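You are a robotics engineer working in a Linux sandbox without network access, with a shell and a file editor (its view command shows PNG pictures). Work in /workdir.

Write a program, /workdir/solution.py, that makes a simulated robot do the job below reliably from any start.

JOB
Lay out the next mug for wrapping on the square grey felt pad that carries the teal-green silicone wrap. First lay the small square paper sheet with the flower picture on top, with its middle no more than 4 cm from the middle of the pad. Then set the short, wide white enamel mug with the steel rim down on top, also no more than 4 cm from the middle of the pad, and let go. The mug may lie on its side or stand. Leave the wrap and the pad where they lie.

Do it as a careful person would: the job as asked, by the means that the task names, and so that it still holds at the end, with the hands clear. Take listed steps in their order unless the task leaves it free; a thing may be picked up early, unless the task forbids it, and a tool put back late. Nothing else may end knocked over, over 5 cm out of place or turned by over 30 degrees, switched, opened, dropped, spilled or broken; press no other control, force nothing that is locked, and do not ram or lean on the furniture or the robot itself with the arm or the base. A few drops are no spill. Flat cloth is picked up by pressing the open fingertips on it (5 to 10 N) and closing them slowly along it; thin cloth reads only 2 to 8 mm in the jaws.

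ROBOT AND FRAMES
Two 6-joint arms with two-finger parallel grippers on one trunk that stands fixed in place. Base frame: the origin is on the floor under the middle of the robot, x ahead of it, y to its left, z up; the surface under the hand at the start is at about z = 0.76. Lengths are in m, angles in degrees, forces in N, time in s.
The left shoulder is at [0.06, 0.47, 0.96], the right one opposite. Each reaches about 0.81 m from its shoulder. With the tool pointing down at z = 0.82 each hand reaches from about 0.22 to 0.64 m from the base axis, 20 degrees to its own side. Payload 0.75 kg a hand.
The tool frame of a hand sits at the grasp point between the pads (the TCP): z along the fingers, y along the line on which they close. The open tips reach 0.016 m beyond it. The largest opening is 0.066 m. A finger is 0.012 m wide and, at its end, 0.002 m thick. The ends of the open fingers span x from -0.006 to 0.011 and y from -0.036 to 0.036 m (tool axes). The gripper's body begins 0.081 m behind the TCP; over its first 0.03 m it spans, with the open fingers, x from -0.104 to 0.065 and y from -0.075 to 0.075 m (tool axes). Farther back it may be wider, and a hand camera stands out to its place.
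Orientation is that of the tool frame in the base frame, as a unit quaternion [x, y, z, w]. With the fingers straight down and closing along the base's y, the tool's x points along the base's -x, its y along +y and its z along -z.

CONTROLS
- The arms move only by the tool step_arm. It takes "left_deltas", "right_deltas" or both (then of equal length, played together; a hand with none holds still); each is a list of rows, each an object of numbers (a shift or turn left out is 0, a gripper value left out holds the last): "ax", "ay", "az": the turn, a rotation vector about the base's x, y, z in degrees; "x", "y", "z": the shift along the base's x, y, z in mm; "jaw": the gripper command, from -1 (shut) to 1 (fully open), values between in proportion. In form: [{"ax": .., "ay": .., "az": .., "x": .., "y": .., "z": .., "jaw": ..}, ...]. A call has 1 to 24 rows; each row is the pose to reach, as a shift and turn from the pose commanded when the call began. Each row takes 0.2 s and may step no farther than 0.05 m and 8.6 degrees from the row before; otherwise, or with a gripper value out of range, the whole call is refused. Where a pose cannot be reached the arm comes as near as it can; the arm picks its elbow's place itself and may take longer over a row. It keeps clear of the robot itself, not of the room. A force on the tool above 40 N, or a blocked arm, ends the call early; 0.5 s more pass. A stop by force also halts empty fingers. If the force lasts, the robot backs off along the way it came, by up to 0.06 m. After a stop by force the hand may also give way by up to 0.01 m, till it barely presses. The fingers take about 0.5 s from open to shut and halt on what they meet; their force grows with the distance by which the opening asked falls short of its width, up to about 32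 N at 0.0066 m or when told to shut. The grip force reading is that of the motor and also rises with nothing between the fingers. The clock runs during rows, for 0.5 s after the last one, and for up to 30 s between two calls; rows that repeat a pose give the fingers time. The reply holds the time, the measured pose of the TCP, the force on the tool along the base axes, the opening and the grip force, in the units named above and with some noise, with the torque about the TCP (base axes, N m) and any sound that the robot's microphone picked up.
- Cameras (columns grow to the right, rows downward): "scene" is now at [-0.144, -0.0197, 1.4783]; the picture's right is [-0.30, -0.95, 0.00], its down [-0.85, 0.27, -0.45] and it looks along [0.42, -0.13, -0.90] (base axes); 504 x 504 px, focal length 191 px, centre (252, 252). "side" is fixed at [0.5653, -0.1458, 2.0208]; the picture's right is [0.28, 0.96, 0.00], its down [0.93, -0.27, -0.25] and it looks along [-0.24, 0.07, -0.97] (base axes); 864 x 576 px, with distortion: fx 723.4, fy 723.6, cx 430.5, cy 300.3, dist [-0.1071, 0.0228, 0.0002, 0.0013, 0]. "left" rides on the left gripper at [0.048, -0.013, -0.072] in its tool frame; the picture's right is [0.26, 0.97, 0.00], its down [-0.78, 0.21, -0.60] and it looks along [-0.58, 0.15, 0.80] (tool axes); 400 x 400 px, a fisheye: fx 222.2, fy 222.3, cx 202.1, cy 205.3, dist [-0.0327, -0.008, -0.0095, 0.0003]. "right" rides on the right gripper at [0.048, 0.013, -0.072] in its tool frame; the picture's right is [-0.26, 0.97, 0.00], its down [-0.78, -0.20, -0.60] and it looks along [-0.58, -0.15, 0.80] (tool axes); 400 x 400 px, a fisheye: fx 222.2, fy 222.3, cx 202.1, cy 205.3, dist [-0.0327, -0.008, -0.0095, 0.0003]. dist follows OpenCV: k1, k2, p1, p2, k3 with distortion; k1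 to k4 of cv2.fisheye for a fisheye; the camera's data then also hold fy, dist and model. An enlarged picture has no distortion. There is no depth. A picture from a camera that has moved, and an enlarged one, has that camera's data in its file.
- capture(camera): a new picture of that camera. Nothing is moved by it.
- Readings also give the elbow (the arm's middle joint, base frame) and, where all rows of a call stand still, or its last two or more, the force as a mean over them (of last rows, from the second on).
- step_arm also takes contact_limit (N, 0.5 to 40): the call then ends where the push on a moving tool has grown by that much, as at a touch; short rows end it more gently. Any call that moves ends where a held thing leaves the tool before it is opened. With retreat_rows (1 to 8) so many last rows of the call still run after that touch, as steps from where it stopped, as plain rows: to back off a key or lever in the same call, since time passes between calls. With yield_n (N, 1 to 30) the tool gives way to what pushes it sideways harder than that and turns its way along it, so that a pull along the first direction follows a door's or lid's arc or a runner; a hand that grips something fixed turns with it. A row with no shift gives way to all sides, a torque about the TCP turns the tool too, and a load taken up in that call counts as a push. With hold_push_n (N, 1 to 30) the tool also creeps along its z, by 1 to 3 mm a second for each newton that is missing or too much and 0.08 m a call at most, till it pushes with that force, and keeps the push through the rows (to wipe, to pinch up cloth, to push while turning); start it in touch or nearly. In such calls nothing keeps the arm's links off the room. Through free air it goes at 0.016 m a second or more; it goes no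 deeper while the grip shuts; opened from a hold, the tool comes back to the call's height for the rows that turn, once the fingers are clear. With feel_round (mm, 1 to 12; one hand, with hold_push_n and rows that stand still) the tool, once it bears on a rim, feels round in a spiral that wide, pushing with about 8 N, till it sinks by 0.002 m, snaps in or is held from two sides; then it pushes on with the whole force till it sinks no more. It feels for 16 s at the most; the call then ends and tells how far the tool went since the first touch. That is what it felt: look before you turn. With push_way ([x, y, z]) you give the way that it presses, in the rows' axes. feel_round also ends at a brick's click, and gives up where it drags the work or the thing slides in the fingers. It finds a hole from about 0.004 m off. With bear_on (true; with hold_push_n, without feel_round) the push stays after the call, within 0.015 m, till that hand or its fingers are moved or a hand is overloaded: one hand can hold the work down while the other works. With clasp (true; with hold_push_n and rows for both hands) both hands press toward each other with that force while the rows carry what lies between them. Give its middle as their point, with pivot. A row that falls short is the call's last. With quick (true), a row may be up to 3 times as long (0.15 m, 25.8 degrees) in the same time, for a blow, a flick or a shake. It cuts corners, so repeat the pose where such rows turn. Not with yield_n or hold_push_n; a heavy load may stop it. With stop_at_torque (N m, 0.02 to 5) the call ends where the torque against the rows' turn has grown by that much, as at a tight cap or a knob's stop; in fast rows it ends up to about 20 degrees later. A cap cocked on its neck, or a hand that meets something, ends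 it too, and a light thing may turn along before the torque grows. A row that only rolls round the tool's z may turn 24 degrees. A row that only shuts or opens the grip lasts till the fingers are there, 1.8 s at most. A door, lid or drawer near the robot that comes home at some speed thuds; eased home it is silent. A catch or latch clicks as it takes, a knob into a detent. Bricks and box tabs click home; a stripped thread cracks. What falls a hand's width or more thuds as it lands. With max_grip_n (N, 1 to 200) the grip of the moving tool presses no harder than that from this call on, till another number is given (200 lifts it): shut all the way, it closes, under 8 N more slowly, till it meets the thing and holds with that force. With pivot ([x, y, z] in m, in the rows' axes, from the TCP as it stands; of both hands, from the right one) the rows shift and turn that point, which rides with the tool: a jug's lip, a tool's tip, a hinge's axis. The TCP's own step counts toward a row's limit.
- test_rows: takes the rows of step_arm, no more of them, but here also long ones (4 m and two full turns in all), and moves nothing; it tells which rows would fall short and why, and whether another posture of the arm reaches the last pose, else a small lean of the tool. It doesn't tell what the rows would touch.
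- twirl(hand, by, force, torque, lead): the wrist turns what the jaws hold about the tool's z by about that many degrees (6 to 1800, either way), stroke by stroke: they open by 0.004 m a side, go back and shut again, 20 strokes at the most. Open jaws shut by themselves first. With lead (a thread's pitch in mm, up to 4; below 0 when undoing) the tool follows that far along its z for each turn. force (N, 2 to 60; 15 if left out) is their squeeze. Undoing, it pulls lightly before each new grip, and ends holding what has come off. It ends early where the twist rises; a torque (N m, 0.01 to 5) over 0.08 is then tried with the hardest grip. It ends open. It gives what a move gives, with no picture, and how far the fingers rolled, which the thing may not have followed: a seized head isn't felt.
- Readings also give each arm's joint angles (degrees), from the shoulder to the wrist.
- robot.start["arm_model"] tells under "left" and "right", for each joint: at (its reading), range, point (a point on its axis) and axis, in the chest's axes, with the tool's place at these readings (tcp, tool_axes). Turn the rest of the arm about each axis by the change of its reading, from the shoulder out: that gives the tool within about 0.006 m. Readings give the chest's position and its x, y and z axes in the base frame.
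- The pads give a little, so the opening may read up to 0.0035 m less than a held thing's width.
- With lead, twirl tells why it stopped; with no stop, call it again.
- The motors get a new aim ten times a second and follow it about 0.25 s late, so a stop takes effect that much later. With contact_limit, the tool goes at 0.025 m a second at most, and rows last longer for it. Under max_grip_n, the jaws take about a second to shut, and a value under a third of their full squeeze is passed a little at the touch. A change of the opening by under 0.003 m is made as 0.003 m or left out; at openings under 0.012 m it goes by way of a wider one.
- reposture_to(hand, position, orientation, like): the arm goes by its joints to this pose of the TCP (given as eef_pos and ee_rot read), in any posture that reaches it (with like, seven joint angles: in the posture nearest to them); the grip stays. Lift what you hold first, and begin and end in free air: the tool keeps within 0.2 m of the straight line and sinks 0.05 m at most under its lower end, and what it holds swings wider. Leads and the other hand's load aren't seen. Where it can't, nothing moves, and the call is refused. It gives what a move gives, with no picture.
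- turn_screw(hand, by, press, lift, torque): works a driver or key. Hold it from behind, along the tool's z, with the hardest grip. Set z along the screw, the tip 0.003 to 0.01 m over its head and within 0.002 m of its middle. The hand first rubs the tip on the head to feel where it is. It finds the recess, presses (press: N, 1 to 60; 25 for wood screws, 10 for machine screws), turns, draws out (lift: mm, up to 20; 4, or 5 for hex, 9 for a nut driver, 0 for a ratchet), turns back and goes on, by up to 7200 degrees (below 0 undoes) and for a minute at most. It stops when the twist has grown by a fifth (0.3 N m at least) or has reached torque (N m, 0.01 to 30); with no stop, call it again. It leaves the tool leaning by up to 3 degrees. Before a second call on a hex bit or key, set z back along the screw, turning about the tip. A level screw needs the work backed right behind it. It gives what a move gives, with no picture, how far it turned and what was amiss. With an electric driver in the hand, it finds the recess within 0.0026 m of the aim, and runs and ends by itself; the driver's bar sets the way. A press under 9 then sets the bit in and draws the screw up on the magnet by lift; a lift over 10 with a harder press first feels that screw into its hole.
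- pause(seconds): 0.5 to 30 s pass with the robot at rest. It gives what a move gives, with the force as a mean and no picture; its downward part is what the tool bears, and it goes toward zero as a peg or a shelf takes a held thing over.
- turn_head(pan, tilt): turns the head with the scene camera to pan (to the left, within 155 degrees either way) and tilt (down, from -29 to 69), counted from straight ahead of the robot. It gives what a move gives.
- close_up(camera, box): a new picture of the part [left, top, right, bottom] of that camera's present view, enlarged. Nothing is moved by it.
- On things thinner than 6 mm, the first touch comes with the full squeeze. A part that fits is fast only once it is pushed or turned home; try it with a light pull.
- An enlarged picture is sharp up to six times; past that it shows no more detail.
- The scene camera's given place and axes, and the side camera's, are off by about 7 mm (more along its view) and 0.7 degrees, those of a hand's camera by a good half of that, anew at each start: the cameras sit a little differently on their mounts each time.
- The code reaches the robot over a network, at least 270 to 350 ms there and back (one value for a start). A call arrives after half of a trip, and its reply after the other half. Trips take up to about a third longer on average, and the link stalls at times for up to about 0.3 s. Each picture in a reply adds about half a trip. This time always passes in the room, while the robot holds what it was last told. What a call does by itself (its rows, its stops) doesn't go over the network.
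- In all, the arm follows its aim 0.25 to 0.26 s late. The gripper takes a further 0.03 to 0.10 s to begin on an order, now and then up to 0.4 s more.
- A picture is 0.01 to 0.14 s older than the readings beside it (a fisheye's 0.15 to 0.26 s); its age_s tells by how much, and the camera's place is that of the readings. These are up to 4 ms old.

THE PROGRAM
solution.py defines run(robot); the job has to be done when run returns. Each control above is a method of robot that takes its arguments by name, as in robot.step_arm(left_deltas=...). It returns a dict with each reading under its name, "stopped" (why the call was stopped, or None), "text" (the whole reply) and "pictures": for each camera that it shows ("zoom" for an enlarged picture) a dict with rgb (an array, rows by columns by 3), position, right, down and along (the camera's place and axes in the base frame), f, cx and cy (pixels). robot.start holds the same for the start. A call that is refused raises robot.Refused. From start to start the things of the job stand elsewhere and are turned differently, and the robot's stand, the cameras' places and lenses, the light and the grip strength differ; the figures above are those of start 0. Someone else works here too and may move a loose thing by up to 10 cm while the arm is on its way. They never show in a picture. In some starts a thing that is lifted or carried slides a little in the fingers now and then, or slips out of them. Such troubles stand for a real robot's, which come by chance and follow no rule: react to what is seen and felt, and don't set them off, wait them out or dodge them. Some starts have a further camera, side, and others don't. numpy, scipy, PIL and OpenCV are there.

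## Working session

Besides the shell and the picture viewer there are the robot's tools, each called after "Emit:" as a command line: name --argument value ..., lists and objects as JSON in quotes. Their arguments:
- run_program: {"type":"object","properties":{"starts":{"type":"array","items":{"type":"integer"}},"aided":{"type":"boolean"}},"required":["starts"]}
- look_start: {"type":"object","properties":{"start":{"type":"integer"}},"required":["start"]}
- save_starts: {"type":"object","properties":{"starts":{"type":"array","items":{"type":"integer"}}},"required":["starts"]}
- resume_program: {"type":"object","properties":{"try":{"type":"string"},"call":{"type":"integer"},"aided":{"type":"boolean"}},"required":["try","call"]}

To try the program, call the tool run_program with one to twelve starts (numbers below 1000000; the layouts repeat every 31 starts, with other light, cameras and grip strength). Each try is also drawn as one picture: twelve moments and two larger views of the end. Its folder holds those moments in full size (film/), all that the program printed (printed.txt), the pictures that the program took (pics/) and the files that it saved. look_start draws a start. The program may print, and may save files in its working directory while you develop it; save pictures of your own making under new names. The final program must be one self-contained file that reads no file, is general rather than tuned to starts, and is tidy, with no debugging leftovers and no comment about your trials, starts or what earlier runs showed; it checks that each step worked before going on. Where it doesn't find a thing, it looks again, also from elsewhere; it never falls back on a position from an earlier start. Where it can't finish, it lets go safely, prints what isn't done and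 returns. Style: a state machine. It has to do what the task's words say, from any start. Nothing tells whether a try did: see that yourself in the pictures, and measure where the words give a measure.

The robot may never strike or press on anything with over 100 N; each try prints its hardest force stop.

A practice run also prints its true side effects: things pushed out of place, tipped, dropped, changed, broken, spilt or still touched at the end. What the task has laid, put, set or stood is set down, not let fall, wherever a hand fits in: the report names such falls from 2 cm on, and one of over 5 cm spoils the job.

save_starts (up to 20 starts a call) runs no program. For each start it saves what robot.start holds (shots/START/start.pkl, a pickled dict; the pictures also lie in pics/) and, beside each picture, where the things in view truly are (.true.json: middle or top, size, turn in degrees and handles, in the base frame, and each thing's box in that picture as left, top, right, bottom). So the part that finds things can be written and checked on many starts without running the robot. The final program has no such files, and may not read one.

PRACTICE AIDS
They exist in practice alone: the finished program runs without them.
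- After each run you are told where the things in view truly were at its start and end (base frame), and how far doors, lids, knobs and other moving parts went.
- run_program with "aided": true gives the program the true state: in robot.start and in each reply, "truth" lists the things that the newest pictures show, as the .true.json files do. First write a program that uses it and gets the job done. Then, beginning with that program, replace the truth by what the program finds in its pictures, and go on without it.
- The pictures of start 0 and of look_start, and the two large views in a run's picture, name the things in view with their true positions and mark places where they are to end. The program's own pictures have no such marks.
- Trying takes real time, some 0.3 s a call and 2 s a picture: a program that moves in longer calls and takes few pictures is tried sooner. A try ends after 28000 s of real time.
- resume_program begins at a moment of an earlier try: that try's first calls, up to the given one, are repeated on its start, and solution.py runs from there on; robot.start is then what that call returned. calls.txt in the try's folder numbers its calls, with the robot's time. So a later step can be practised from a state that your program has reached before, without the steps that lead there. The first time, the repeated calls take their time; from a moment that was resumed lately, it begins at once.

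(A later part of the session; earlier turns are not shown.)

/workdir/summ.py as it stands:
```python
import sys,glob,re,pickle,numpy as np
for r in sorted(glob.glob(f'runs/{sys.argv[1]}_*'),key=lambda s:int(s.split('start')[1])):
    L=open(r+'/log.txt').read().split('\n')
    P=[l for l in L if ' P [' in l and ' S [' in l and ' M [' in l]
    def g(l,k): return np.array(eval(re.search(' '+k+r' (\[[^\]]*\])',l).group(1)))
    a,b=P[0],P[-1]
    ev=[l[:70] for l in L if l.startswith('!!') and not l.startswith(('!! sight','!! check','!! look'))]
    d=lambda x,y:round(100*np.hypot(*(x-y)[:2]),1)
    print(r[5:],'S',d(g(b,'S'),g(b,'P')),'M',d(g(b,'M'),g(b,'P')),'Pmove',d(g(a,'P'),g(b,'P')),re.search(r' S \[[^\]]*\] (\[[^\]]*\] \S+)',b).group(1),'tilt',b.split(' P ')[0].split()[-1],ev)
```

Emit:
run_program --starts '[29,30,32,33,34,35,36,37,39,40,41,42]' --aided true

```text
start 29: the program ran to its end; ended at 140 s after 103 calls; force stops 0; side effects: none; picture: runs/026_start29/film.png
truly, at the start (base frame, m): coaster transfer sheet middle [0.4, 0.16, 0.761], its own corners [[0.447, 0.212, 0.762], [0.453, 0.113, 0.761], [0.353, 0.107, 0.762], [0.348, 0.207, 0.762]], 100% lying open; pressing pad middle [0.368, -0.044, 0.766], turned 96.0 degrees; enamel mug middle [0.321, -0.249, 0.799], turned 171.0 degrees; teal silicone wrap hasp middle [0.355, 0.065, 0.786], turned to 124.1 degrees (shut 0.0, open -80.0); teal silicone wrap latch bar middle [0.355, 0.066, 0.776], turned 97.0 degrees; teal silicone wrap middle [0.368, -0.044, 0.774], its own corners [[0.439, -0.14, 0.778], [0.415, 0.066, 0.778], [0.297, 0.052, 0.778], [0.321, -0.154, 0.778]], 100% lying open; tumbler lid middle [0.592, 0.038, 0.768], turned -70.0 degrees; teal silicone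 wrap hook bar middle [0.381, -0.158, 0.776], turned 97.0 degrees; butcher paper sheet middle [0.59, -0.266, 0.76], its own corners [[0.572, -0.117, 0.76], [0.47, -0.357, 0.761], [0.608, -0.415, 0.761], [0.71, -0.176, 0.76]], 100% lying open; button guard middle [0.77, 0.13, 0.956], slid to 0.0 (shut 0.0, open 0.022); basket release button middle [0.771, 0.131, 0.95], slid to -0.0 (shut 0.0, open 0.005); steel tumbler middle [0.739, -0.031, 0.802], turned -64.0 degrees; tumbler transfer paper middle [0.745, -0.034, 0.806], its own corners [[0.684, -0.083, 0.838], [0.7, -0.101, 0.806], [0.831, -0.028, 0.812], [0.813, -0.006, 0.839]], 30% lying open; air fryer timer dial middle [0.797, 0.192, 1.045], turned to 0.0 degrees (shut 0.0, open 300.0); air fryer drawer middle [0.803, 0.206, 0.864], slid to 0.0 (shut 0.0, open 0.235); trivet middle [0.63, -0.52, 0.769], turned -85.0 degrees
truly, at the end (base frame, m): coaster transfer sheet middle [0.354, -0.043, 0.775], its own corners [[0.416, -0.009, 0.775], [0.387, -0.105, 0.776], [0.291, -0.076, 0.775], [0.331, 0.001, 0.774]], 100% lying open; pressing pad middle [0.367, -0.042, 0.766], turned 96.0 degrees; enamel mug middle [0.347, -0.025, 0.813], turned 166.0 degrees; oven glove middle [0.342, 0.721, 0.774], turned -86.0 degrees; narrow heat tape roll middle [0.645, 0.552, 0.824], turned 43.0 degrees; tape drum middle [0.647, 0.55, 0.825], turned to -0.0 degrees (shut 0.0, open 360.0); trivet middle [0.63, -0.52, 0.769], turned -85.0 degrees; tape dispenser middle [0.634, 0.538, 0.801], turned 43.0 degrees; coaster blank middle [0.58, -0.67, 0.762], turned -84.0 degrees; teal silicone wrap hook bar middle [0.38, -0.156, 0.776], turned 97.0 degrees
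truly, parts that move: teal silicone wrap hasp turns from 0 (shut) to -80 (open) degrees: 124.1 at the start, 124.1 to 125.5 on the way, 125.5 at the end; button guard slides from 0 (shut) to 22 (open) mm: 0 at the start, 0 to 0 on the way, 0 at the end; basket release button slides from 0 (shut) to 5 (open) mm: -0 at the start, -0 to -0 on the way, -0 at the end; air fryer timer dial turns from 0 (shut) to 300 (open) degrees: 0 at the start, 0 to 0 on the way, 0 at the end; air fryer drawer slides from 0 (shut) to 235 (open) mm: 0 at the start, 0 to 0 on the way, 0 at the end; tape drum turns from 0 (shut) to 360 (open) degrees: -0 at the start, -0 to -0 on the way, -0 at the end
grip_mug: the mug has moved
carry_mug: stopped in row 10 (right hand): the held thing left the tool; the commanded pose is now the measured one
Done.

start 30: the program ran to its end; ended at 94 s after 67 calls; force stops 0; side effects: none; picture: runs/026_start30/film.png
truly, at the start (base frame, m): coaster transfer sheet middle [0.45, 0.21, 0.761], its own corners [[0.497, 0.262, 0.762], [0.503, 0.163, 0.761], [0.403, 0.157, 0.762], [0.397, 0.257, 0.762]], 100% lying open; pressing pad middle [0.387, -0.007, 0.766], turned 164.0 degrees; enamel mug middle [0.328, -0.326, 0.799], turned -62.0 degrees; teal silicone wrap hasp middle [0.28, 0.021, 0.786], turned to 124.1 degrees (shut 0.0, open -80.0); teal silicone wrap latch bar middle [0.28, 0.021, 0.776], turned 165.0 degrees; teal silicone wrap middle [0.387, -0.007, 0.774], its own corners [[0.503, 0.024, 0.778], [0.301, 0.077, 0.778], [0.271, -0.038, 0.778], [0.472, -0.091, 0.778]], 100% lying open; teal silicone wrap hook bar middle [0.498, -0.036, 0.776], turned 165.0 degrees; tumbler lid middle [0.642, 0.088, 0.768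], turned -70.0 degrees; butcher paper sheet middle [0.64, -0.216, 0.76], its own corners [[0.622, -0.067, 0.76], [0.52, -0.306, 0.761], [0.659, -0.365, 0.761], [0.76, -0.126, 0.76]], 100% lying open; basket release button middle [0.821, 0.181, 0.95], slid to -0.0 (shut 0.0, open 0.005)
truly, at the end (base frame, m): coaster transfer sheet middle [0.383, 0.003, 0.775], its own corners [[0.442, 0.042, 0.776], [0.422, -0.056, 0.776], [0.324, -0.036, 0.774], [0.352, 0.051, 0.777]], 100% lying open; pressing pad middle [0.384, -0.003, 0.766], turned 164.0 degrees; enamel mug middle [0.378, -0.006, 0.813], turned -64.0 degrees; oven glove middle [0.392, 0.771, 0.774], turned -86.0 degrees; coaster blank middle [0.63, -0.62, 0.762], turned -84.0 degrees; narrow heat tape roll middle [0.695, 0.603, 0.824], turned 43.0 degrees; tape drum middle [0.697, 0.6, 0.825], turned to -0.0 degrees (shut 0.0, open 360.0); tape dispenser middle [0.684, 0.588, 0.801], turned 43.0 degrees; trivet middle [0.68, -0.47, 0.769], turned -85.0 degrees
truly, parts that move: teal silicone wrap hasp turns from 0 (shut) to -80 (open) degrees: 124.1 at the start, 124.1 to 124.2 on the way, 124.2 at the end; basket release button slides from 0 (shut) to 5 (open) mm: -0 at the start, -0 to -0 on the way, -0 at the end; tape drum turns from 0 (shut) to 360 (open) degrees: -0 at the start, -0 to -0 on the way, -0 at the end; air fryer drawer slides from 0 (shut) to 235 (open) mm: 0 at the start, 0 to 0 on the way, 0 at the end
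Done.

start 32: the program ran to its end; ended at 149 s after 98 calls; force stops 0; side effects: none; picture: runs/026_start32/film.png
truly, at the start (base frame, m): coaster transfer sheet middle [0.4, 0.21, 0.761], its own corners [[0.447, 0.262, 0.762], [0.453, 0.163, 0.761], [0.353, 0.157, 0.762], [0.348, 0.257, 0.762]], 100% lying open; pressing pad middle [0.351, 0.008, 0.766], turned -88.0 degrees; enamel mug middle [0.415, -0.238, 0.799], turned 96.0 degrees; teal silicone wrap hasp middle [0.357, -0.102, 0.786], turned to 124.0 degrees (shut 0.0, open -80.0); teal silicone wrap latch bar middle [0.357, -0.103, 0.776], turned -87.0 degrees; teal silicone wrap middle [0.351, 0.008, 0.774], its own corners [[0.286, 0.109, 0.778], [0.297, -0.099, 0.778], [0.416, -0.093, 0.778], [0.405, 0.115, 0.778]], 100% lying open; teal silicone wrap hook bar middle [0.345, 0.122, 0.776], turned -87.0 degrees; butcher paper sheet middle [0.59, -0.216, 0.76], its own corners [[0.572, -0.067, 0.76], [0.47, -0.307, 0.761], [0.608, -0.365, 0.761], [0.71, -0.126, 0.76]], 100% lying open; tumbler lid middle [0.592, 0.088, 0.768], turned -70.0 degrees; button guard middle [0.77, 0.18, 0.956], slid to 0.0 (shut 0.0, open 0.022); basket release button middle [0.771, 0.181, 0.95], slid to -0.0 (shut 0.0, open 0.005); air fryer timer dial middle [0.797, 0.242, 1.045], turned to 0.0 degrees (shut 0.0, open 300.0); steel tumbler middle [0.739, 0.019, 0.802], turned -64.0 degrees; air fryer drawer middle [0.803, 0.256, 0.864], slid to 0.0 (shut 0.0, open 0.235); tumbler transfer paper middle [0.745, 0.016, 0.806], its own corners [[0.684, -0.033, 0.838], [0.7, -0.051, 0.806], [0.831, 0.022, 0.812], [0.813, 0.044, 0.839]], 30% lying open; air fryer temperature dial middle [0.819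, 0.289, 1.066], turned to 0.0 degrees (shut 0.0, open 240.0)
truly, at the end (base frame, m): coaster transfer sheet middle [0.349, 0.014, 0.775], its own corners [[0.409, 0.052, 0.776], [0.387, -0.046, 0.775], [0.29, -0.024, 0.775], [0.319, 0.063, 0.779]], 100% lying open; pressing pad middle [0.351, 0.008, 0.766], turned -88.0 degrees; enamel mug middle [0.358, 0.02, 0.813], turned 83.0 degrees; oven glove middle [0.342, 0.771, 0.774], turned -86.0 degrees; coaster blank middle [0.58, -0.62, 0.762], turned -84.0 degrees; narrow heat tape roll middle [0.645, 0.602, 0.824], turned 43.0 degrees; tape drum middle [0.647, 0.6, 0.825], turned to -0.0 degrees (shut 0.0, open 360.0); trivet middle [0.63, -0.47, 0.769], turned -85.0 degrees; tape dispenser middle [0.634, 0.588, 0.801], turned 43.0 degrees
truly, parts that move: teal silicone wrap hasp turns from 0 (shut) to -80 (open) degrees: 124 at the start, 124 to 124.2 on the way, 124.2 at the end; button guard slides from 0 (shut) to 22 (open) mm: 0 at the start, 0 to 0 on the way, 0 at the end; basket release button slides from 0 (shut) to 5 (open) mm: -0 at the start, -0 to -0 on the way, -0 at the end; air fryer timer dial turns from 0 (shut) to 300 (open) degrees: 0 at the start, 0 to 0 on the way, 0 at the end; air fryer drawer slides from 0 (shut) to 235 (open) mm: 0 at the start, 0 to 0 on the way, 0 at the end; air fryer temperature dial turns from 0 (shut) to 240 (open) degrees: 0 at the start, 0 to 0 on the way, 0 at the end; tape drum turns from 0 (shut) to 360 (open) degrees: -0 at the start, -0 to -0 on the way, -0 at the end
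Done.

start 33: the program ran to its end; ended at 98 s after 66 calls; force stops 0; side effects: none; picture: runs/026_start33/film.png
truly, at the start (base frame, m): coaster transfer sheet middle [0.4, 0.16, 0.761], its own corners [[0.447, 0.212, 0.762], [0.453, 0.113, 0.761], [0.353, 0.107, 0.762], [0.348, 0.207, 0.762]], 100% lying open; pressing pad middle [0.38, -0.089, 0.766], turned -179.0 degrees; enamel mug middle [0.288, -0.385, 0.799], turned -41.0 degrees; teal silicone wrap hasp middle [0.27, -0.093, 0.786], turned to 124.0 degrees (shut 0.0, open -80.0); teal silicone wrap latch bar middle [0.269, -0.093, 0.776], turned -178.0 degrees; teal silicone wrap middle [0.38, -0.089, 0.774], its own corners [[0.481, -0.026, 0.778], [0.274, -0.034, 0.778], [0.278, -0.153, 0.778], [0.486, -0.144, 0.778]], 100% lying open; teal silicone wrap hook bar middle [0.494, -0.085, 0.776], turned -178.0 degrees; butcher paper sheet middle [0.59, -0.266, 0.76], its own corners [[0.572, -0.117, 0.76], [0.47, -0.357, 0.761], [0.608, -0.415, 0.761], [0.71, -0.176, 0.76]], 100% lying open; tumbler lid middle [0.592, 0.038, 0.768], turned -70.0 degrees
truly, at the end (base frame, m): coaster transfer sheet middle [0.37, -0.083, 0.775], its own corners [[0.432, -0.049, 0.776], [0.403, -0.145, 0.776], [0.307, -0.116, 0.775], [0.346, -0.039, 0.774]], 100% lying open; pressing pad middle [0.379, -0.088, 0.766], turned -179.0 degrees; enamel mug middle [0.379, -0.086, 0.813], turned -41.0 degrees; oven glove middle [0.342, 0.721, 0.774], turned -86.0 degrees; narrow heat tape roll middle [0.645, 0.552, 0.824], turned 43.0 degrees; tape drum middle [0.647, 0.55, 0.825], turned to -0.0 degrees (shut 0.0, open 360.0); trivet middle [0.63, -0.52, 0.769], turned -85.0 degrees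; coaster blank middle [0.58, -0.67, 0.762], turned -84.0 degrees; tape dispenser middle [0.634, 0.538, 0.801], turned 43.0 degrees
truly, parts that move: teal silicone wrap hasp turns from 0 (shut) to -80 (open) degrees: 124 at the start, 124 to 124.1 on the way, 124.1 at the end; tape drum turns from 0 (shut) to 360 (open) degrees: -0 at the start, -0 to -0 on the way, -0 at the end; basket release button slides from 0 (shut) to 5 (open) mm: -0 at the start, -0 to -0 on the way, -0 at the end; button guard slides from 0 (shut) to 22 (open) mm: 0 at the start, 0 to 0 on the way, 0 at the end
Done.

start 34: the program ran to its end; ended at 106 s after 67 calls; force stops 0; side effects: none; picture: runs/026_start34/film.png
truly, at the start (base frame, m): coaster transfer sheet middle [0.4, 0.21, 0.761], its own corners [[0.447, 0.262, 0.762], [0.453, 0.163, 0.761], [0.353, 0.157, 0.762], [0.347, 0.257, 0.762]], 100% lying open; pressing pad middle [0.378, -0.044, 0.766], turned -180.0 degrees; enamel mug middle [0.402, -0.345, 0.799], turned -99.0 degrees; teal silicone wrap hasp middle [0.268, -0.047, 0.786], turned to 124.0 degrees (shut 0.0, open -80.0); teal silicone wrap latch bar middle [0.267, -0.047, 0.776], turned -178.0 degrees; teal silicone wrap middle [0.378, -0.044, 0.774], its own corners [[0.48, 0.018, 0.778], [0.272, 0.013, 0.778], [0.275, -0.106, 0.778], [0.483, -0.101, 0.778]], 100% lying open; teal silicone wrap hook bar middle [0.492, -0.041, 0.776], turned -178.0 degrees; tumbler lid middle [0.592, 0.088, 0.768], turned -70.0 degrees; butcher paper sheet middle [0.59, -0.216, 0.76], its own corners [[0.572, -0.067, 0.76], [0.47, -0.306, 0.761], [0.609, -0.365, 0.761], [0.71, -0.126, 0.76]], 100% lying open
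truly, at the end (base frame, m): coaster transfer sheet middle [0.377, -0.036, 0.775], its own corners [[0.437, 0.001, 0.776], [0.413, -0.096, 0.776], [0.316, -0.073, 0.775], [0.351, 0.006, 0.774]], 100% lying open; pressing pad middle [0.378, -0.044, 0.766], turned -180.0 degrees; enamel mug middle [0.38, -0.04, 0.813], turned -66.0 degrees; oven glove middle [0.342, 0.771, 0.774], turned -86.0 degrees; coaster blank middle [0.58, -0.62, 0.762], turned -84.0 degrees; narrow heat tape roll middle [0.645, 0.603, 0.824], turned 43.0 degrees; tape drum middle [0.647, 0.6, 0.825], turned to -0.0 degrees (shut 0.0, open 360.0); tape dispenser middle [0.634, 0.588, 0.801], turned 43.0 degrees; trivet middle [0.63, -0.47, 0.769], turned -85.0 degrees
truly, parts that move: teal silicone wrap hasp turns from 0 (shut) to -80 (open) degrees: 124 at the start, 124 to 124.1 on the way, 124.1 at the end; tape drum turns from 0 (shut) to 360 (open) degrees: -0 at the start, -0 to -0 on the way, -0 at the end; basket release button slides from 0 (shut) to 5 (open) mm: -0 at the start, -0 to -0 on the way, -0 at the end; button guard slides from 0 (shut) to 22 (open) mm: 0 at the start, 0 to 0 on the way, 0 at the end
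Done.

start 35: the program ran to its end; ended at 96 s after 67 calls; force stops 0; side effects: none; picture: runs/026_start35/film.png
truly, at the start (base frame, m): coaster transfer sheet middle [0.4, 0.21, 0.761], its own corners [[0.447, 0.262, 0.762], [0.453, 0.163, 0.761], [0.353, 0.157, 0.762], [0.347, 0.257, 0.762]], 100% lying open; pressing pad middle [0.349, -0.022, 0.766], turned 171.0 degrees; enamel mug middle [0.335, -0.235, 0.799], turned -18.0 degrees; teal silicone wrap hasp middle [0.24, -0.007, 0.786], turned to 124.1 degrees (shut 0.0, open -80.0); teal silicone wrap middle [0.349, -0.022, 0.774], its own corners [[0.46, 0.023, 0.778], [0.254, 0.051, 0.778], [0.238, -0.067, 0.778], [0.444, -0.095, 0.778]], 100% lying open; teal silicone wrap latch bar middle [0.239, -0.007, 0.776], turned 172.0 degrees; teal silicone wrap hook bar middle [0.462, -0.037, 0.776], turned 172.0 degrees; butcher paper sheet middle [0.59, -0.216, 0.76], its own corners [[0.572, -0.067, 0.76], [0.47, -0.306, 0.761], [0.609, -0.365, 0.761], [0.71, -0.126, 0.76]], 100% lying open; tumbler lid middle [0.592, 0.088, 0.768], turned -70.0 degrees; trivet middle [0.63, -0.47, 0.769], turned -85.0 degrees; steel tumbler middle [0.739, 0.019, 0.802], turned -64.0 degrees; button guard middle [0.77, 0.18, 0.956], slid to 0.0 (shut 0.0, open 0.022); basket release button middle [0.771, 0.181, 0.95], slid to -0.0 (shut 0.0, open 0.005)
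truly, at the end (base frame, m): coaster transfer sheet middle [0.364, -0.025, 0.775], its own corners [[0.423, 0.014, 0.776], [0.402, -0.084, 0.776], [0.304, -0.064, 0.774], [0.331, 0.026, 0.774]], 100% lying open; pressing pad middle [0.349, -0.022, 0.766], turned 171.0 degrees; enamel mug middle [0.364, -0.02, 0.813], turned -20.0 degrees; oven glove middle [0.342, 0.771, 0.774], turned -86.0 degrees; coaster blank middle [0.58, -0.62, 0.762], turned -84.0 degrees; narrow heat tape roll middle [0.645, 0.603, 0.824], turned 43.0 degrees; tape drum middle [0.647, 0.6, 0.825], turned to -0.0 degrees (shut 0.0, open 360.0); trivet middle [0.63, -0.47, 0.769], turned -85.0 degrees; tape dispenser middle [0.634, 0.588, 0.801], turned 43.0 degrees
truly, parts that move: teal silicone wrap hasp turns from 0 (shut) to -80 (open) degrees: 124.1 at the start, 124.1 to 124.1 on the way, 124.1 at the end; button guard slides from 0 (shut) to 22 (open) mm: 0 at the start, 0 to 0 on the way, 0 at the end; basket release button slides from 0 (shut) to 5 (open) mm: -0 at the start, -0 to -0 on the way, -0 at the end; tape drum turns from 0 (shut) to 360 (open) degrees: -0 at the start, -0 to -0 on the way, -0 at the end; air fryer drawer slides from 0 (shut) to 235 (open) mm: 0 at the start, 0 to 0 on the way, 0 at the end
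Done.

start 36: the program ran to its end; ended at 111 s after 78 calls; force stops 0; side effects: none; picture: runs/026_start36/film.png
truly, at the start (base frame, m): coaster transfer sheet middle [0.4, 0.21, 0.761], its own corners [[0.447, 0.262, 0.762], [0.453, 0.163, 0.761], [0.353, 0.157, 0.762], [0.347, 0.257, 0.762]], 100% lying open; pressing pad middle [0.346, 0.005, 0.766], turned -93.0 degrees; enamel mug middle [0.281, -0.234, 0.799], turned -149.0 degrees; teal silicone wrap hook bar middle [0.349, 0.119, 0.776], turned -92.0 degrees; teal silicone wrap hasp middle [0.343, -0.105, 0.786], turned to 124.0 degrees (shut 0.0, open -80.0); teal silicone wrap latch bar middle [0.343, -0.106, 0.776], turned -92.0 degrees; teal silicone wrap middle [0.346, 0.005, 0.774], its own corners [[0.29, 0.111, 0.778], [0.283, -0.097, 0.778], [0.402, -0.101, 0.778], [0.409, 0.107, 0.778]], 100% lying open; butcher paper sheet middle [0.59, -0.216, 0.76], its own corners [[0.572, -0.067, 0.76], [0.47, -0.306, 0.761], [0.609, -0.365, 0.761], [0.71, -0.126, 0.76]], 100% lying open; tumbler lid middle [0.592, 0.088, 0.768], turned -70.0 degrees; button guard middle [0.77, 0.18, 0.956], slid to 0.0 (shut 0.0, open 0.022); basket release button middle [0.771, 0.181, 0.95], slid to -0.0 (shut 0.0, open 0.005); steel tumbler middle [0.739, 0.019, 0.802], turned -64.0 degrees; trivet middle [0.63, -0.47, 0.769], turned -85.0 degrees; air fryer timer dial middle [0.797, 0.242, 1.045], turned to 0.0 degrees (shut 0.0, open 300.0); tumbler transfer paper middle [0.745, 0.017, 0.806], its own corners [[0.684, -0.033, 0.838], [0.7, -0.051, 0.806], [0.831, 0.022, 0.812], [0.813, 0.044, 0.839]], 30% lying open
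truly, at the end (base frame, m): coaster transfer sheet middle [0.341, 0.003, 0.775], its own corners [[0.406, 0.033, 0.775], [0.37, -0.061, 0.775], [0.277, -0.025, 0.776], [0.317, 0.058, 0.777]], 100% lying open; pressing pad middle [0.346, 0.005, 0.766], turned -93.0 degrees; enamel mug middle [0.342, 0.002, 0.813], turned 174.0 degrees; oven glove middle [0.342, 0.771, 0.774], turned -86.0 degrees; coaster blank middle [0.58, -0.62, 0.762], turned -84.0 degrees; narrow heat tape roll middle [0.645, 0.603, 0.824], turned 43.0 degrees; tape drum middle [0.647, 0.6, 0.825], turned to -0.0 degrees (shut 0.0, open 360.0); tape dispenser middle [0.634, 0.588, 0.801], turned 43.0 degrees; trivet middle [0.63, -0.47, 0.769], turned -85.0 degrees
truly, parts that move: teal silicone wrap hasp turns from 0 (shut) to -80 (open) degrees: 124 at the start, 124 to 124.1 on the way, 124.1 at the end; button guard slides from 0 (shut) to 22 (open) mm: 0 at the start, 0 to 0 on the way, 0 at the end; basket release button slides from 0 (shut) to 5 (open) mm: -0 at the start, -0 to -0 on the way, -0 at the end; air fryer timer dial turns from 0 (shut) to 300 (open) degrees: 0 at the start, 0 to 0 on the way, 0 at the end; tape drum turns from 0 (shut) to 360 (open) degrees: -0 at the start, -0 to -0 on the way, -0 at the end; air fryer drawer slides from 0 (shut) to 235 (open) mm: 0 at the start, 0 to 0 on the way, 0 at the end
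grip_mug: the mug has moved
Done.

start 37: the program ran to its end; ended at 99 s after 67 calls; force stops 0; side effects: none; picture: runs/026_start37/film.png
truly, at the start (base frame, m): coaster transfer sheet middle [0.45, 0.26, 0.761], its own corners [[0.497, 0.312, 0.762], [0.503, 0.213, 0.761], [0.403, 0.207, 0.762], [0.398, 0.307, 0.762]], 100% lying open; pressing pad middle [0.394, 0.032, 0.766], turned -159.0 degrees; enamel mug middle [0.394, -0.197, 0.799], turned -12.0 degrees; teal silicone wrap hasp middle [0.292, -0.01, 0.786], turned to 124.1 degrees (shut 0.0, open -80.0); teal silicone wrap middle [0.394, 0.032, 0.774], its own corners [[0.467, 0.127, 0.778], [0.275, 0.047, 0.778], [0.321, -0.063, 0.778], [0.513, 0.017, 0.778]], 100% lying open; teal silicone wrap hook bar middle [0.5, 0.076, 0.776], turned -157.0 degrees; teal silicone wrap latch bar middle [0.291, -0.011, 0.776], turned -157.0 degrees; tumbler lid middle [0.642, 0.138, 0.768], turned -70.0 degrees; butcher paper sheet middle [0.64, -0.166, 0.76], its own corners [[0.622, -0.017, 0.76], [0.52, -0.257, 0.761], [0.659, -0.315, 0.761], [0.76, -0.076, 0.76]], 100% lying open
truly, at the end (base frame, m): coaster transfer sheet middle [0.397, 0.037, 0.775], its own corners [[0.451, 0.083, 0.776], [0.443, -0.017, 0.776], [0.343, -0.008, 0.775], [0.361, 0.08, 0.779]], 100% lying open; pressing pad middle [0.394, 0.032, 0.766], turned -159.0 degrees; enamel mug middle [0.404, 0.037, 0.813], turned -11.0 degrees; coaster blank middle [0.63, -0.57, 0.762], turned -84.0 degrees; oven glove middle [0.392, 0.821, 0.774], turned -86.0 degrees; trivet middle [0.68, -0.42, 0.769], turned -85.0 degrees; narrow heat tape roll middle [0.695, 0.652, 0.824], turned 43.0 degrees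; tape drum middle [0.697, 0.65, 0.825], turned to -0.0 degrees (shut 0.0, open 360.0)
truly, parts that move: teal silicone wrap hasp turns from 0 (shut) to -80 (open) degrees: 124.1 at the start, 124.1 to 124.2 on the way, 124.2 at the end; tape drum turns from 0 (shut) to 360 (open) degrees: -0 at the start, -0 to -0 on the way, -0 at the end; air fryer drawer slides from 0 (shut) to 235 (open) mm: 0 at the start, 0 to 0 on the way, 0 at the end
Done.

start 39: the program ran to its end; ended at 94 s after 66 calls; force stops 0; side effects: none; picture: runs/026_start39/film.png
truly, at the start (base frame, m): coaster transfer sheet middle [0.4, 0.16, 0.761], its own corners [[0.447, 0.212, 0.762], [0.453, 0.113, 0.761], [0.353, 0.107, 0.762], [0.348, 0.207, 0.762]], 100% lying open; pressing pad middle [0.348, -0.081, 0.766], turned 170.0 degrees; enamel mug middle [0.273, -0.361, 0.799], turned 98.0 degrees; teal silicone wrap middle [0.348, -0.081, 0.774], its own corners [[0.46, -0.039, 0.778], [0.255, -0.005, 0.778], [0.236, -0.123, 0.778], [0.441, -0.157, 0.778]], 100% lying open; teal silicone wrap hook bar middle [0.461, -0.1, 0.776], turned 171.0 degrees; teal silicone wrap hasp middle [0.24, -0.063, 0.786], turned to 124.1 degrees (shut 0.0, open -80.0); teal silicone wrap latch bar middle [0.238, -0.063, 0.776], turned 171.0 degrees; butcher paper sheet middle [0.59, -0.266, 0.76], its own corners [[0.572, -0.117, 0.76], [0.47, -0.357, 0.761], [0.608, -0.415, 0.761], [0.71, -0.176, 0.76]], 100% lying open; tumbler lid middle [0.592, 0.038, 0.768], turned -70.0 degrees; button guard middle [0.77, 0.13, 0.956], slid to 0.0 (shut 0.0, open 0.022); basket release button middle [0.771, 0.131, 0.95], slid to -0.0 (shut 0.0, open 0.005); seam tape middle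 [0.725, -0.086, 0.806], turned -55.0 degrees
truly, at the end (base frame, m): coaster transfer sheet middle [0.343, -0.078, 0.775], its own corners [[0.407, -0.047, 0.776], [0.373, -0.141, 0.775], [0.279, -0.108, 0.775], [0.319, -0.027, 0.779]], 100% lying open; pressing pad middle [0.348, -0.081, 0.766], turned 170.0 degrees; enamel mug middle [0.343, -0.069, 0.813], turned 95.0 degrees; oven glove middle [0.342, 0.721, 0.774], turned -86.0 degrees; narrow heat tape roll middle [0.645, 0.552, 0.824], turned 43.0 degrees; tape drum middle [0.647, 0.55, 0.825], turned to -0.0 degrees (shut 0.0, open 360.0); trivet middle [0.63, -0.52, 0.769], turned -85.0 degrees; coaster blank middle [0.58, -0.67, 0.762], turned -84.0 degrees; tape dispenser middle [0.634, 0.538, 0.801], turned 43.0 degrees
truly, parts that move: teal silicone wrap hasp turns from 0 (shut) to -80 (open) degrees: 124.1 at the start, 124.1 to 124.1 on the way, 124.1 at the end; button guard slides from 0 (shut) to 22 (open) mm: 0 at the start, 0 to 0 on the way, 0 at the end; basket release button slides from 0 (shut) to 5 (open) mm: -0 at the start, -0 to -0 on the way, -0 at the end; tape drum turns from 0 (shut) to 360 (open) degrees: -0 at the start, -0 to -0 on the way, -0 at the end
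Done.

start 40: the program ran to its end; ended at 116 s after 77 calls; force stops 0; side effects: none; picture: runs/026_start40/film.png
truly, at the start (base frame, m): coaster transfer sheet middle [0.4, 0.21, 0.761], its own corners [[0.447, 0.262, 0.762], [0.453, 0.163, 0.761], [0.353, 0.157, 0.762], [0.348, 0.257, 0.762]], 100% lying open; pressing pad middle [0.387, 0.013, 0.766], turned 1.0 degrees; enamel mug middle [0.268, -0.225, 0.799], turned -39.0 degrees; teal silicone wrap middle [0.387, 0.013, 0.774], its own corners [[0.285, -0.05, 0.778], [0.493, -0.043, 0.778], [0.489, 0.076, 0.778], [0.281, 0.069, 0.778]], 100% lying open; teal silicone wrap hasp middle [0.497, 0.016, 0.786], turned to 124.0 degrees (shut 0.0, open -80.0); teal silicone wrap hook bar middle [0.273, 0.009, 0.776], turned 2.0 degrees; teal silicone wrap latch bar middle [0.498, 0.016, 0.776], turned 2.0 degrees; tumbler lid middle [0.592, 0.088, 0.768], turned -70.0 degrees; butcher paper sheet middle [0.59, -0.216, 0.76], its own corners [[0.572, -0.067, 0.76], [0.47, -0.307, 0.761], [0.608, -0.365, 0.761], [0.71, -0.126, 0.76]], 100% lying open; button guard middle [0.77, 0.18, 0.956], slid to 0.0 (shut 0.0, open 0.022); basket release button middle [0.771, 0.181, 0.95], slid to -0.0 (shut 0.0, open 0.005); air fryer timer dial middle [0.797, 0.242, 1.045], turned to 0.0 degrees (shut 0.0, open 300.0); steel tumbler middle [0.739, 0.019, 0.802], turned -64.0 degrees; tumbler transfer paper middle [0.745, 0.016, 0.806], its own corners [[0.684, -0.033, 0.838], [0.7, -0.051, 0.806], [0.831, 0.022, 0.812], [0.813, 0.044, 0.839]], 30% lying open; air fryer drawer middle [0.803, 0.256, 0.864], slid to 0.0 (shut 0.0, open 0.235)
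truly, at the end (base frame, m): coaster transfer sheet middle [0.376, 0.015, 0.775], its own corners [[0.435, 0.054, 0.776], [0.415, -0.044, 0.776], [0.317, -0.024, 0.775], [0.348, 0.058, 0.774]], 100% lying open; pressing pad middle [0.387, 0.013, 0.766], turned 1.0 degrees; enamel mug middle [0.38, 0.006, 0.813], turned -36.0 degrees; oven glove middle [0.342, 0.771, 0.774], turned -86.0 degrees; coaster blank middle [0.58, -0.62, 0.762], turned -84.0 degrees; narrow heat tape roll middle [0.645, 0.602, 0.824], turned 43.0 degrees; tape drum middle [0.647, 0.6, 0.825], turned to -0.0 degrees (shut 0.0, open 360.0); trivet middle [0.63, -0.47, 0.769], turned -85.0 degrees; tape dispenser middle [0.634, 0.588, 0.801], turned 43.0 degrees
truly, parts that move: teal silicone wrap hasp turns from 0 (shut) to -80 (open) degrees: 124 at the start, 124 to 124.1 on the way, 124.1 at the end; button guard slides from 0 (shut) to 22 (open) mm: 0 at the start, 0 to 0 on the way, 0 at the end; basket release button slides from 0 (shut) to 5 (open) mm: -0 at the start, -0 to -0 on the way, -0 at the end; air fryer timer dial turns from 0 (shut) to 300 (open) degrees: 0 at the start, 0 to 0 on the way, 0 at the end; air fryer drawer slides from 0 (shut) to 235 (open) mm: 0 at the start, 0 to 0 on the way, 0 at the end; tape drum turns from 0 (shut) to 360 (open) degrees: -0 at the start, -0 to -0 on the way, -0 at the end
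grip_mug: the mug has moved
Done.

start 41: the program ran to its end; ended at 102 s after 69 calls; force stops 0; side effects: none; picture: runs/026_start41/film.png
truly, at the start (base frame, m): coaster transfer sheet middle [0.45, 0.21, 0.761], its own corners [[0.497, 0.262, 0.762], [0.503, 0.163, 0.761], [0.403, 0.157, 0.762], [0.398, 0.257, 0.762]], 100% lying open; pressing pad middle [0.403, -0.042, 0.766], turned -163.0 degrees; enamel mug middle [0.455, -0.368, 0.799], turned -100.0 degrees; teal silicone wrap middle [0.403, -0.042, 0.774], its own corners [[0.484, 0.046, 0.778], [0.286, -0.017, 0.778], [0.322, -0.13, 0.778], [0.52, -0.067, 0.778]], 100% lying open; teal silicone wrap hook bar middle [0.512, -0.007, 0.776], turned -162.0 degrees; teal silicone wrap hasp middle [0.298, -0.075, 0.786], turned to 124.0 degrees (shut 0.0, open -80.0); teal silicone wrap latch bar middle [0.297, -0.076, 0.776], turned -162.0 degrees; tumbler lid middle [0.642, 0.088, 0.768], turned -70.0 degrees; butcher paper sheet middle [0.64, -0.216, 0.76], its own corners [[0.622, -0.067, 0.76], [0.52, -0.307, 0.761], [0.658, -0.365, 0.761], [0.76, -0.126, 0.76]], 100% lying open; trivet middle [0.68, -0.47, 0.769], turned -85.0 degrees; steel tumbler middle [0.789, 0.019, 0.802], turned -64.0 degrees; button guard middle [0.82, 0.18, 0.956], slid to 0.0 (shut 0.0, open 0.022); basket release button middle [0.821, 0.181, 0.95], slid to -0.0 (shut 0.0, open 0.005); tumbler transfer paper middle [0.795, 0.016, 0.806], its own corners [[0.734, -0.033, 0.838], [0.75, -0.051, 0.806], [0.881, 0.022, 0.812], [0.863, 0.044, 0.839]], 30% lying open
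truly, at the end (base frame, m): coaster transfer sheet middle [0.403, -0.04, 0.775], its own corners [[0.462, -0.002, 0.775], [0.441, -0.099, 0.776], [0.344, -0.078, 0.776], [0.373, 0.007, 0.779]], 100% lying open; pressing pad middle [0.403, -0.041, 0.766], turned -163.0 degrees; enamel mug middle [0.42, -0.041, 0.813], turned -62.0 degrees; oven glove middle [0.392, 0.771, 0.774], turned -86.0 degrees; coaster blank middle [0.63, -0.62, 0.762], turned -84.0 degrees; narrow heat tape roll middle [0.695, 0.602, 0.824], turned 43.0 degrees; tape drum middle [0.697, 0.6, 0.825], turned to -0.0 degrees (shut 0.0, open 360.0); trivet middle [0.68, -0.47, 0.769], turned -85.0 degrees; tape dispenser middle [0.684, 0.588, 0.801], turned 43.0 degrees
truly, parts that move: teal silicone wrap hasp turns from 0 (shut) to -80 (open) degrees: 124 at the start, 124 to 124.2 on the way, 124.2 at the end; button guard slides from 0 (shut) to 22 (open) mm: 0 at the start, 0 to 0 on the way, 0 at the end; basket release button slides from 0 (shut) to 5 (open) mm: -0 at the start, -0 to -0 on the way, -0 at the end; tape drum turns from 0 (shut) to 360 (open) degrees: -0 at the start, -0 to -0 on the way, -0 at the end
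Done.

start 42: the program ran to its end; ended at 117 s after 80 calls; force stops 0; side effects: none; picture: runs/026_start42/film.png
truly, at the start (base frame, m): coaster transfer sheet middle [0.4, 0.26, 0.761], its own corners [[0.447, 0.312, 0.762], [0.453, 0.213, 0.761], [0.353, 0.207, 0.762], [0.348, 0.307, 0.762]], 100% lying open; pressing pad middle [0.335, 0.044, 0.766], turned 8.0 degrees; enamel mug middle [0.381, -0.334, 0.799], turned -62.0 degrees; teal silicone wrap middle [0.335, 0.044, 0.774], its own corners [[0.241, -0.03, 0.778], [0.447, 0.001, 0.778], [0.429, 0.118, 0.778], [0.223, 0.087, 0.778]], 100% lying open; teal silicone wrap hook bar middle [0.222, 0.027, 0.776], turned 9.0 degrees; teal silicone wrap hasp middle [0.444, 0.06, 0.786], turned to 124.1 degrees (shut 0.0, open -80.0); teal silicone wrap latch bar middle [0.445, 0.061, 0.776], turned 9.0 degrees; tumbler lid middle [0.592, 0.138, 0.768], turned -70.0 degrees; butcher paper sheet middle [0.59, -0.166, 0.76], its own corners [[0.572, -0.017, 0.76], [0.47, -0.257, 0.761], [0.609, -0.315, 0.761], [0.71, -0.076, 0.76]], 100% lying open; button guard middle [0.77, 0.23, 0.956], slid to 0.0 (shut 0.0, open 0.022); basket release button middle [0.771, 0.231, 0.95], slid to -0.0 (shut 0.0, open 0.005); air fryer timer dial middle [0.797, 0.292, 1.045], turned to 0.0 degrees (shut 0.0, open 300.0); air fryer drawer middle [0.803, 0.306, 0.864], slid to 0.0 (shut 0.0, open 0.235); air fryer temperature dial middle [0.819, 0.339, 1.066], turned to 0.0 degrees (shut 0.0, open 240.0); steel tumbler middle [0.739, 0.069, 0.802], turned -64.0 degrees; tumbler transfer paper middle [0.745, 0.066, 0.806], its own corners [[0.684, 0.017, 0.838], [0.7, -0.001, 0.806], [0.831, 0.072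, 0.812], [0.813, 0.094, 0.839]], 30% lying open
truly, at the end (base frame, m): coaster transfer sheet middle [0.342, 0.045, 0.775], its own corners [[0.4, 0.086, 0.776], [0.383, -0.013, 0.776], [0.284, 0.005, 0.774], [0.308, 0.095, 0.776]], 100% lying open; pressing pad middle [0.335, 0.044, 0.766], turned 8.0 degrees; enamel mug middle [0.336, 0.042, 0.813], turned -59.0 degrees; coaster blank middle [0.58, -0.57, 0.762], turned -84.0 degrees; oven glove middle [0.342, 0.821, 0.774], turned -86.0 degrees; tape drum middle [0.647, 0.65, 0.825], turned to -0.0 degrees (shut 0.0, open 360.0); narrow heat tape roll middle [0.645, 0.652, 0.824], turned 43.0 degrees; trivet middle [0.63, -0.42, 0.769], turned -85.0 degrees; tape dispenser middle [0.634, 0.638, 0.801], turned 43.0 degrees
truly, parts that move: teal silicone wrap hasp turns from 0 (shut) to -80 (open) degrees: 124.1 at the start, 124.1 to 124.2 on the way, 124.2 at the end; button guard slides from 0 (shut) to 22 (open) mm: 0 at the start, 0 to 0 on the way, 0 at the end; basket release button slides from 0 (shut) to 5 (open) mm: -0 at the start, -0 to -0 on the way, -0 at the end; air fryer timer dial turns from 0 (shut) to 300 (open) degrees: 0 at the start, 0 to 0 on the way, 0 at the end; air fryer drawer slides from 0 (shut) to 235 (open) mm: 0 at the start, 0 to 0 on the way, 0 at the end; air fryer temperature dial turns from 0 (shut) to 240 (open) degrees: 0 at the start, 0 to 0 on the way, 0 at the end; tape drum turns from 0 (shut) to 360 (open) degrees: -0 at the start, -0 to -0 on the way, -0 at the end
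grip_mug: the mug has moved
Done.
```

```bash
cd /workdir && python summ.py 026; echo; sed -n '/lay_sheet ->/,$p' runs/026_start32/log.txt | grep -E "^\*|^!!|hold_push|close_up" | grep -vE "fingers_offset|flower" | cut -c1-170 | awk '/close_up/{k=$5$6$7$8$9$10$11$12$13$14$15$16$17; if(k==p) next; p=k} {print}' | head -60
```

```text
026_start29 S 1.3 M 2.6 Pmove 0.2 [14, 15, 14, 13] 1.0 tilt 0 ['!! grip_mug the mug has moved', '!! carry_mug stopped in row 10 (right hand): the held thing left the t']
026_start30 S 0.6 M 0.7 Pmove 0.5 [15, 15, 13, 16] 1.0 tilt 0 []
026_start32 S 0.6 M 1.4 Pmove 0.0 [15, 14, 14, 18] 1.0 tilt 0 []
026_start33 S 1.0 M 0.2 Pmove 0.1 [15, 15, 14, 13] 1.0 tilt 0 []
026_start34 S 0.8 M 0.4 Pmove 0.0 [15, 15, 14, 13] 1.0 tilt 0 []
026_start35 S 1.5 M 1.5 Pmove 0.0 [15, 15, 13, 13] 1.0 tilt 0 []
026_start36 S 0.5 M 0.5 Pmove 0.0 [14, 14, 15, 16] 1.0 tilt 0 ['!! grip_mug the mug has moved']
026_start37 S 0.6 M 1.1 Pmove 0.0 [15, 15, 14, 18] 1.0 tilt 0 []
026_start39 S 0.6 M 1.3 Pmove 0.0 [15, 14, 14, 18] 1.0 tilt 0 []
026_start40 S 1.1 M 1.0 Pmove 0.0 [15, 15, 14, 13] 1.0 tilt 0 ['!! grip_mug the mug has moved']
026_start41 S 0.1 M 1.7 Pmove 0.1 [14, 15, 15, 18] 1.0 tilt 0 []
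026_start42 S 0.7 M 0.2 Pmove 0.0 [15, 15, 13, 15] 1.0 tilt 0 ['!! grip_mug the mug has moved']

* lay_sheet -> survey 102.1s 
  33 t52.9 close_up scene S [0.349, 0.013, 0.775] [15, 15, 15, 19] 1.0 M [0.415, -0.238, 0.799] 96.0 0 P [0.351, 0.008, 0.766]
* find_pad -> ([0.332, 0.01, 0.776], 91.5000) 0.5s 
* find -> ([0.331, 0.014, 0.777], -12.0000) 0.2s 
* look_at_mug -> [0.3983, -0.2476, 0.837] 1.9s 
* survey -> approach_mug 18.3s 
* rim_from_hand -> [0.4179, -0.2525, 0.8348] 0.1s 
* sight_mug -> (cam, [0.4179, -0.2525, 0.8348]) 1.8s tip [0.4083, -0.2499, 0.897] err [-0.015, 0.0025, -0.0008] [0.0, 0.0, 0.0]
* handle_scores -> 94.0 11.2
* approach_mug -> grip_mug 9.0s 
* rim_from_hand -> [0.4166, -0.2549, 0.8358] 0.1s 
* sight_mug -> (cam, [0.4166, -0.2549, 0.8358]) 1.4s tip [0.3797, -0.2799, 0.8674] err [-0.0151, 0.0024, -0.0022] [0.0, 0.0, 0.0]
* rim_from_hand -> [0.4173, -0.2554, 0.8357] 0.1s 
* sight_mug -> (cam, [0.4173, -0.2554, 0.8357]) 1.8s tip [0.3771, -0.2837, 0.8516] err [-0.0158, 0.003, -0.0021] [0.0, 0.0, 0.0]
* rim_from_hand -> [0.4181, -0.2558, 0.8348] 0.1s 
* sight_mug -> (cam, [0.4181, -0.2558, 0.8348]) 1.9s tip [0.3798, -0.2815, 0.8264] err [-0.0165, 0.0035, -0.0012] [0.0, 0.0, 0.0]
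* grip_mug -> lift_mug 26.1s 
* rim_from_hand -> [0.4198, -0.2548, 0.8721] 0.1s 
* check_hold -> None 1.7s [-0.0006, 0.0421, -0.0239]
* lift_mug -> carry_mug 10.8s 
  53 t75.6 close_up scene S [0.349, 0.013, 0.775] [15, 15, 15, 19] 1.0 M [0.414, -0.24, 0.84] 98.0 1 P [0.351, 0.008, 0.766]
* find_pad -> ([0.332, 0.01, 0.776], 91.5000) 0.5s 
* rim_from_hand -> [0.4701, -0.1203, 0.8515] 0.1s 
* check_hold -> None 1.5s [0.0007, 0.0395, 0.0005]
* rim_from_hand -> [0.3622, -0.0055, 0.8733] 0.1s 
* check_hold -> None 1.9s [-0.0085, 0.0421, 0.0011]
* carry_mug -> set_mug 35.2s 
  60 t88.8 right n6 {} {'hold_push_n': 3} -> [0.3367, -0.0318, 0.8713] F [3.0, 3.4, 8.4] op 0.0023 29.0  
  61 t90.9 right n6 {} {'hold_push_n': 3} -> [0.3365, -0.0321, 0.8709] F [3.0, 2.4, 4.5] op 0.0023 28.7  
* set_mug -> survey 43.9s 
  66 t101.2 close_up scene S [0.349, 0.014, 0.775] [16, 13, 15, 19] 1.0 M [0.386, -0.004, 0.813] 89.0 0 P [0.351, 0.008, 0.766]
* find_pad -> ([0.332, 0.01, 0.776], 91.5000) 0.5s 
* look_at_mug -> [0.3675, -0.0158, 0.853] 2.5s 
* sheet_under_mug -> ([0.33, 0.016, 0.776], 78.0000) 0.2s 
* survey -> approach_mug 15.2s 
* rim_from_hand -> [0.387, -0.0193, 0.8475] 0.1s 
* sight_mug -> (cam, [0.387, -0.0193, 0.8475]) 1.7s tip [0.3854, -0.0212, 0.9155] err [-0.0143, 0.0009, 0.0021] [0.0, 0.0, 0.0]
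* handle_scores -> 88.0 12.4
* approach_mug -> grip_mug 10.0s 
* rim_from_hand -> [0.3844, -0.021, 0.8501] 0.1s 
* sight_mug -> (cam, [0.3844, -0.021, 0.8501]) 1.2s tip [0.3468, -0.0516, 0.8739] err [-0.0137, 0.0003, -0.0004] [0.0, 0.0, 0.0]
* rim_from_hand -> [0.3849, -0.0211, 0.8497] 0.1s 
* sight_mug -> (cam, [0.3849, -0.0211, 0.8497]) 1.3s tip [0.3455, -0.0521, 0.8669] err [-0.0142, 0.0005, -0.0001] [0.0, 0.0, 0.0]
* rim_from_hand -> [0.3857, -0.0216, 0.849] 0.1s 
* sight_mug -> (cam, [0.3857, -0.0216, 0.849]) 1.9s tip [0.3491, -0.0469, 0.8505] err [-0.0149, 0.001, 0.0005] [0.0, 0.0, 0.0]
* grip_mug -> lift_mug 27.1s 
* rim_from_hand -> [0.3861, -0.0207, 0.8744] 0.1s 
* check_hold -> None 1.5s [0.0007, 0.0406, -0.0243]
* lift_mug -> carry_mug 17.5s 
  85 t124.4 close_up scene S [0.349, 0.014, 0.775] [15, 15, 15, 19] 1.0 M [0.384, -0.004, 0.841] 92.0 1 P [0.351, 0.008, 0.766]
* find_pad -> ([0.332, 0.01, 0.776], 91.5000) 0.5s 
* rim_from_hand -> [0.352, -0.001, 0.8647] 0.1s 
* check_hold -> None 1.9s [-0.0002, 0.0385, -0.0123]
* carry_mug -> set_mug 11.8s 
  89 t131.7 right n6 {} {'hold_push_n': 3} -> [0.3348, -0.0295, 0.8626] F [1.8, 4.8, 2.7] op 0.0038 28.7  
  90 t133.9 right n6 {} {'hold_push_n': 3} -> [0.336, -0.0278, 0.8553] F [2.3, 2.1, 6.9] op 0.0036 28.8  
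  91 t136.0 right n6 {} {'hold_push_n': 3} -> [0.3361, -0.0278, 0.855] F [2.2, 2.2, 6.7] op 0.0036 28.6  
* set_mug -> survey 36.5s 
  96 t146.5 close_up scene S [0.349, 0.014, 0.775] [15, 14, 14, 18] 1.0 M [0.358, 0.02, 0.813] 83.0 0 P [0.351, 0.008, 0.766]
* find_pad -> ([0.332, 0.01, 0.776], 91.5000) 0.4s 
```

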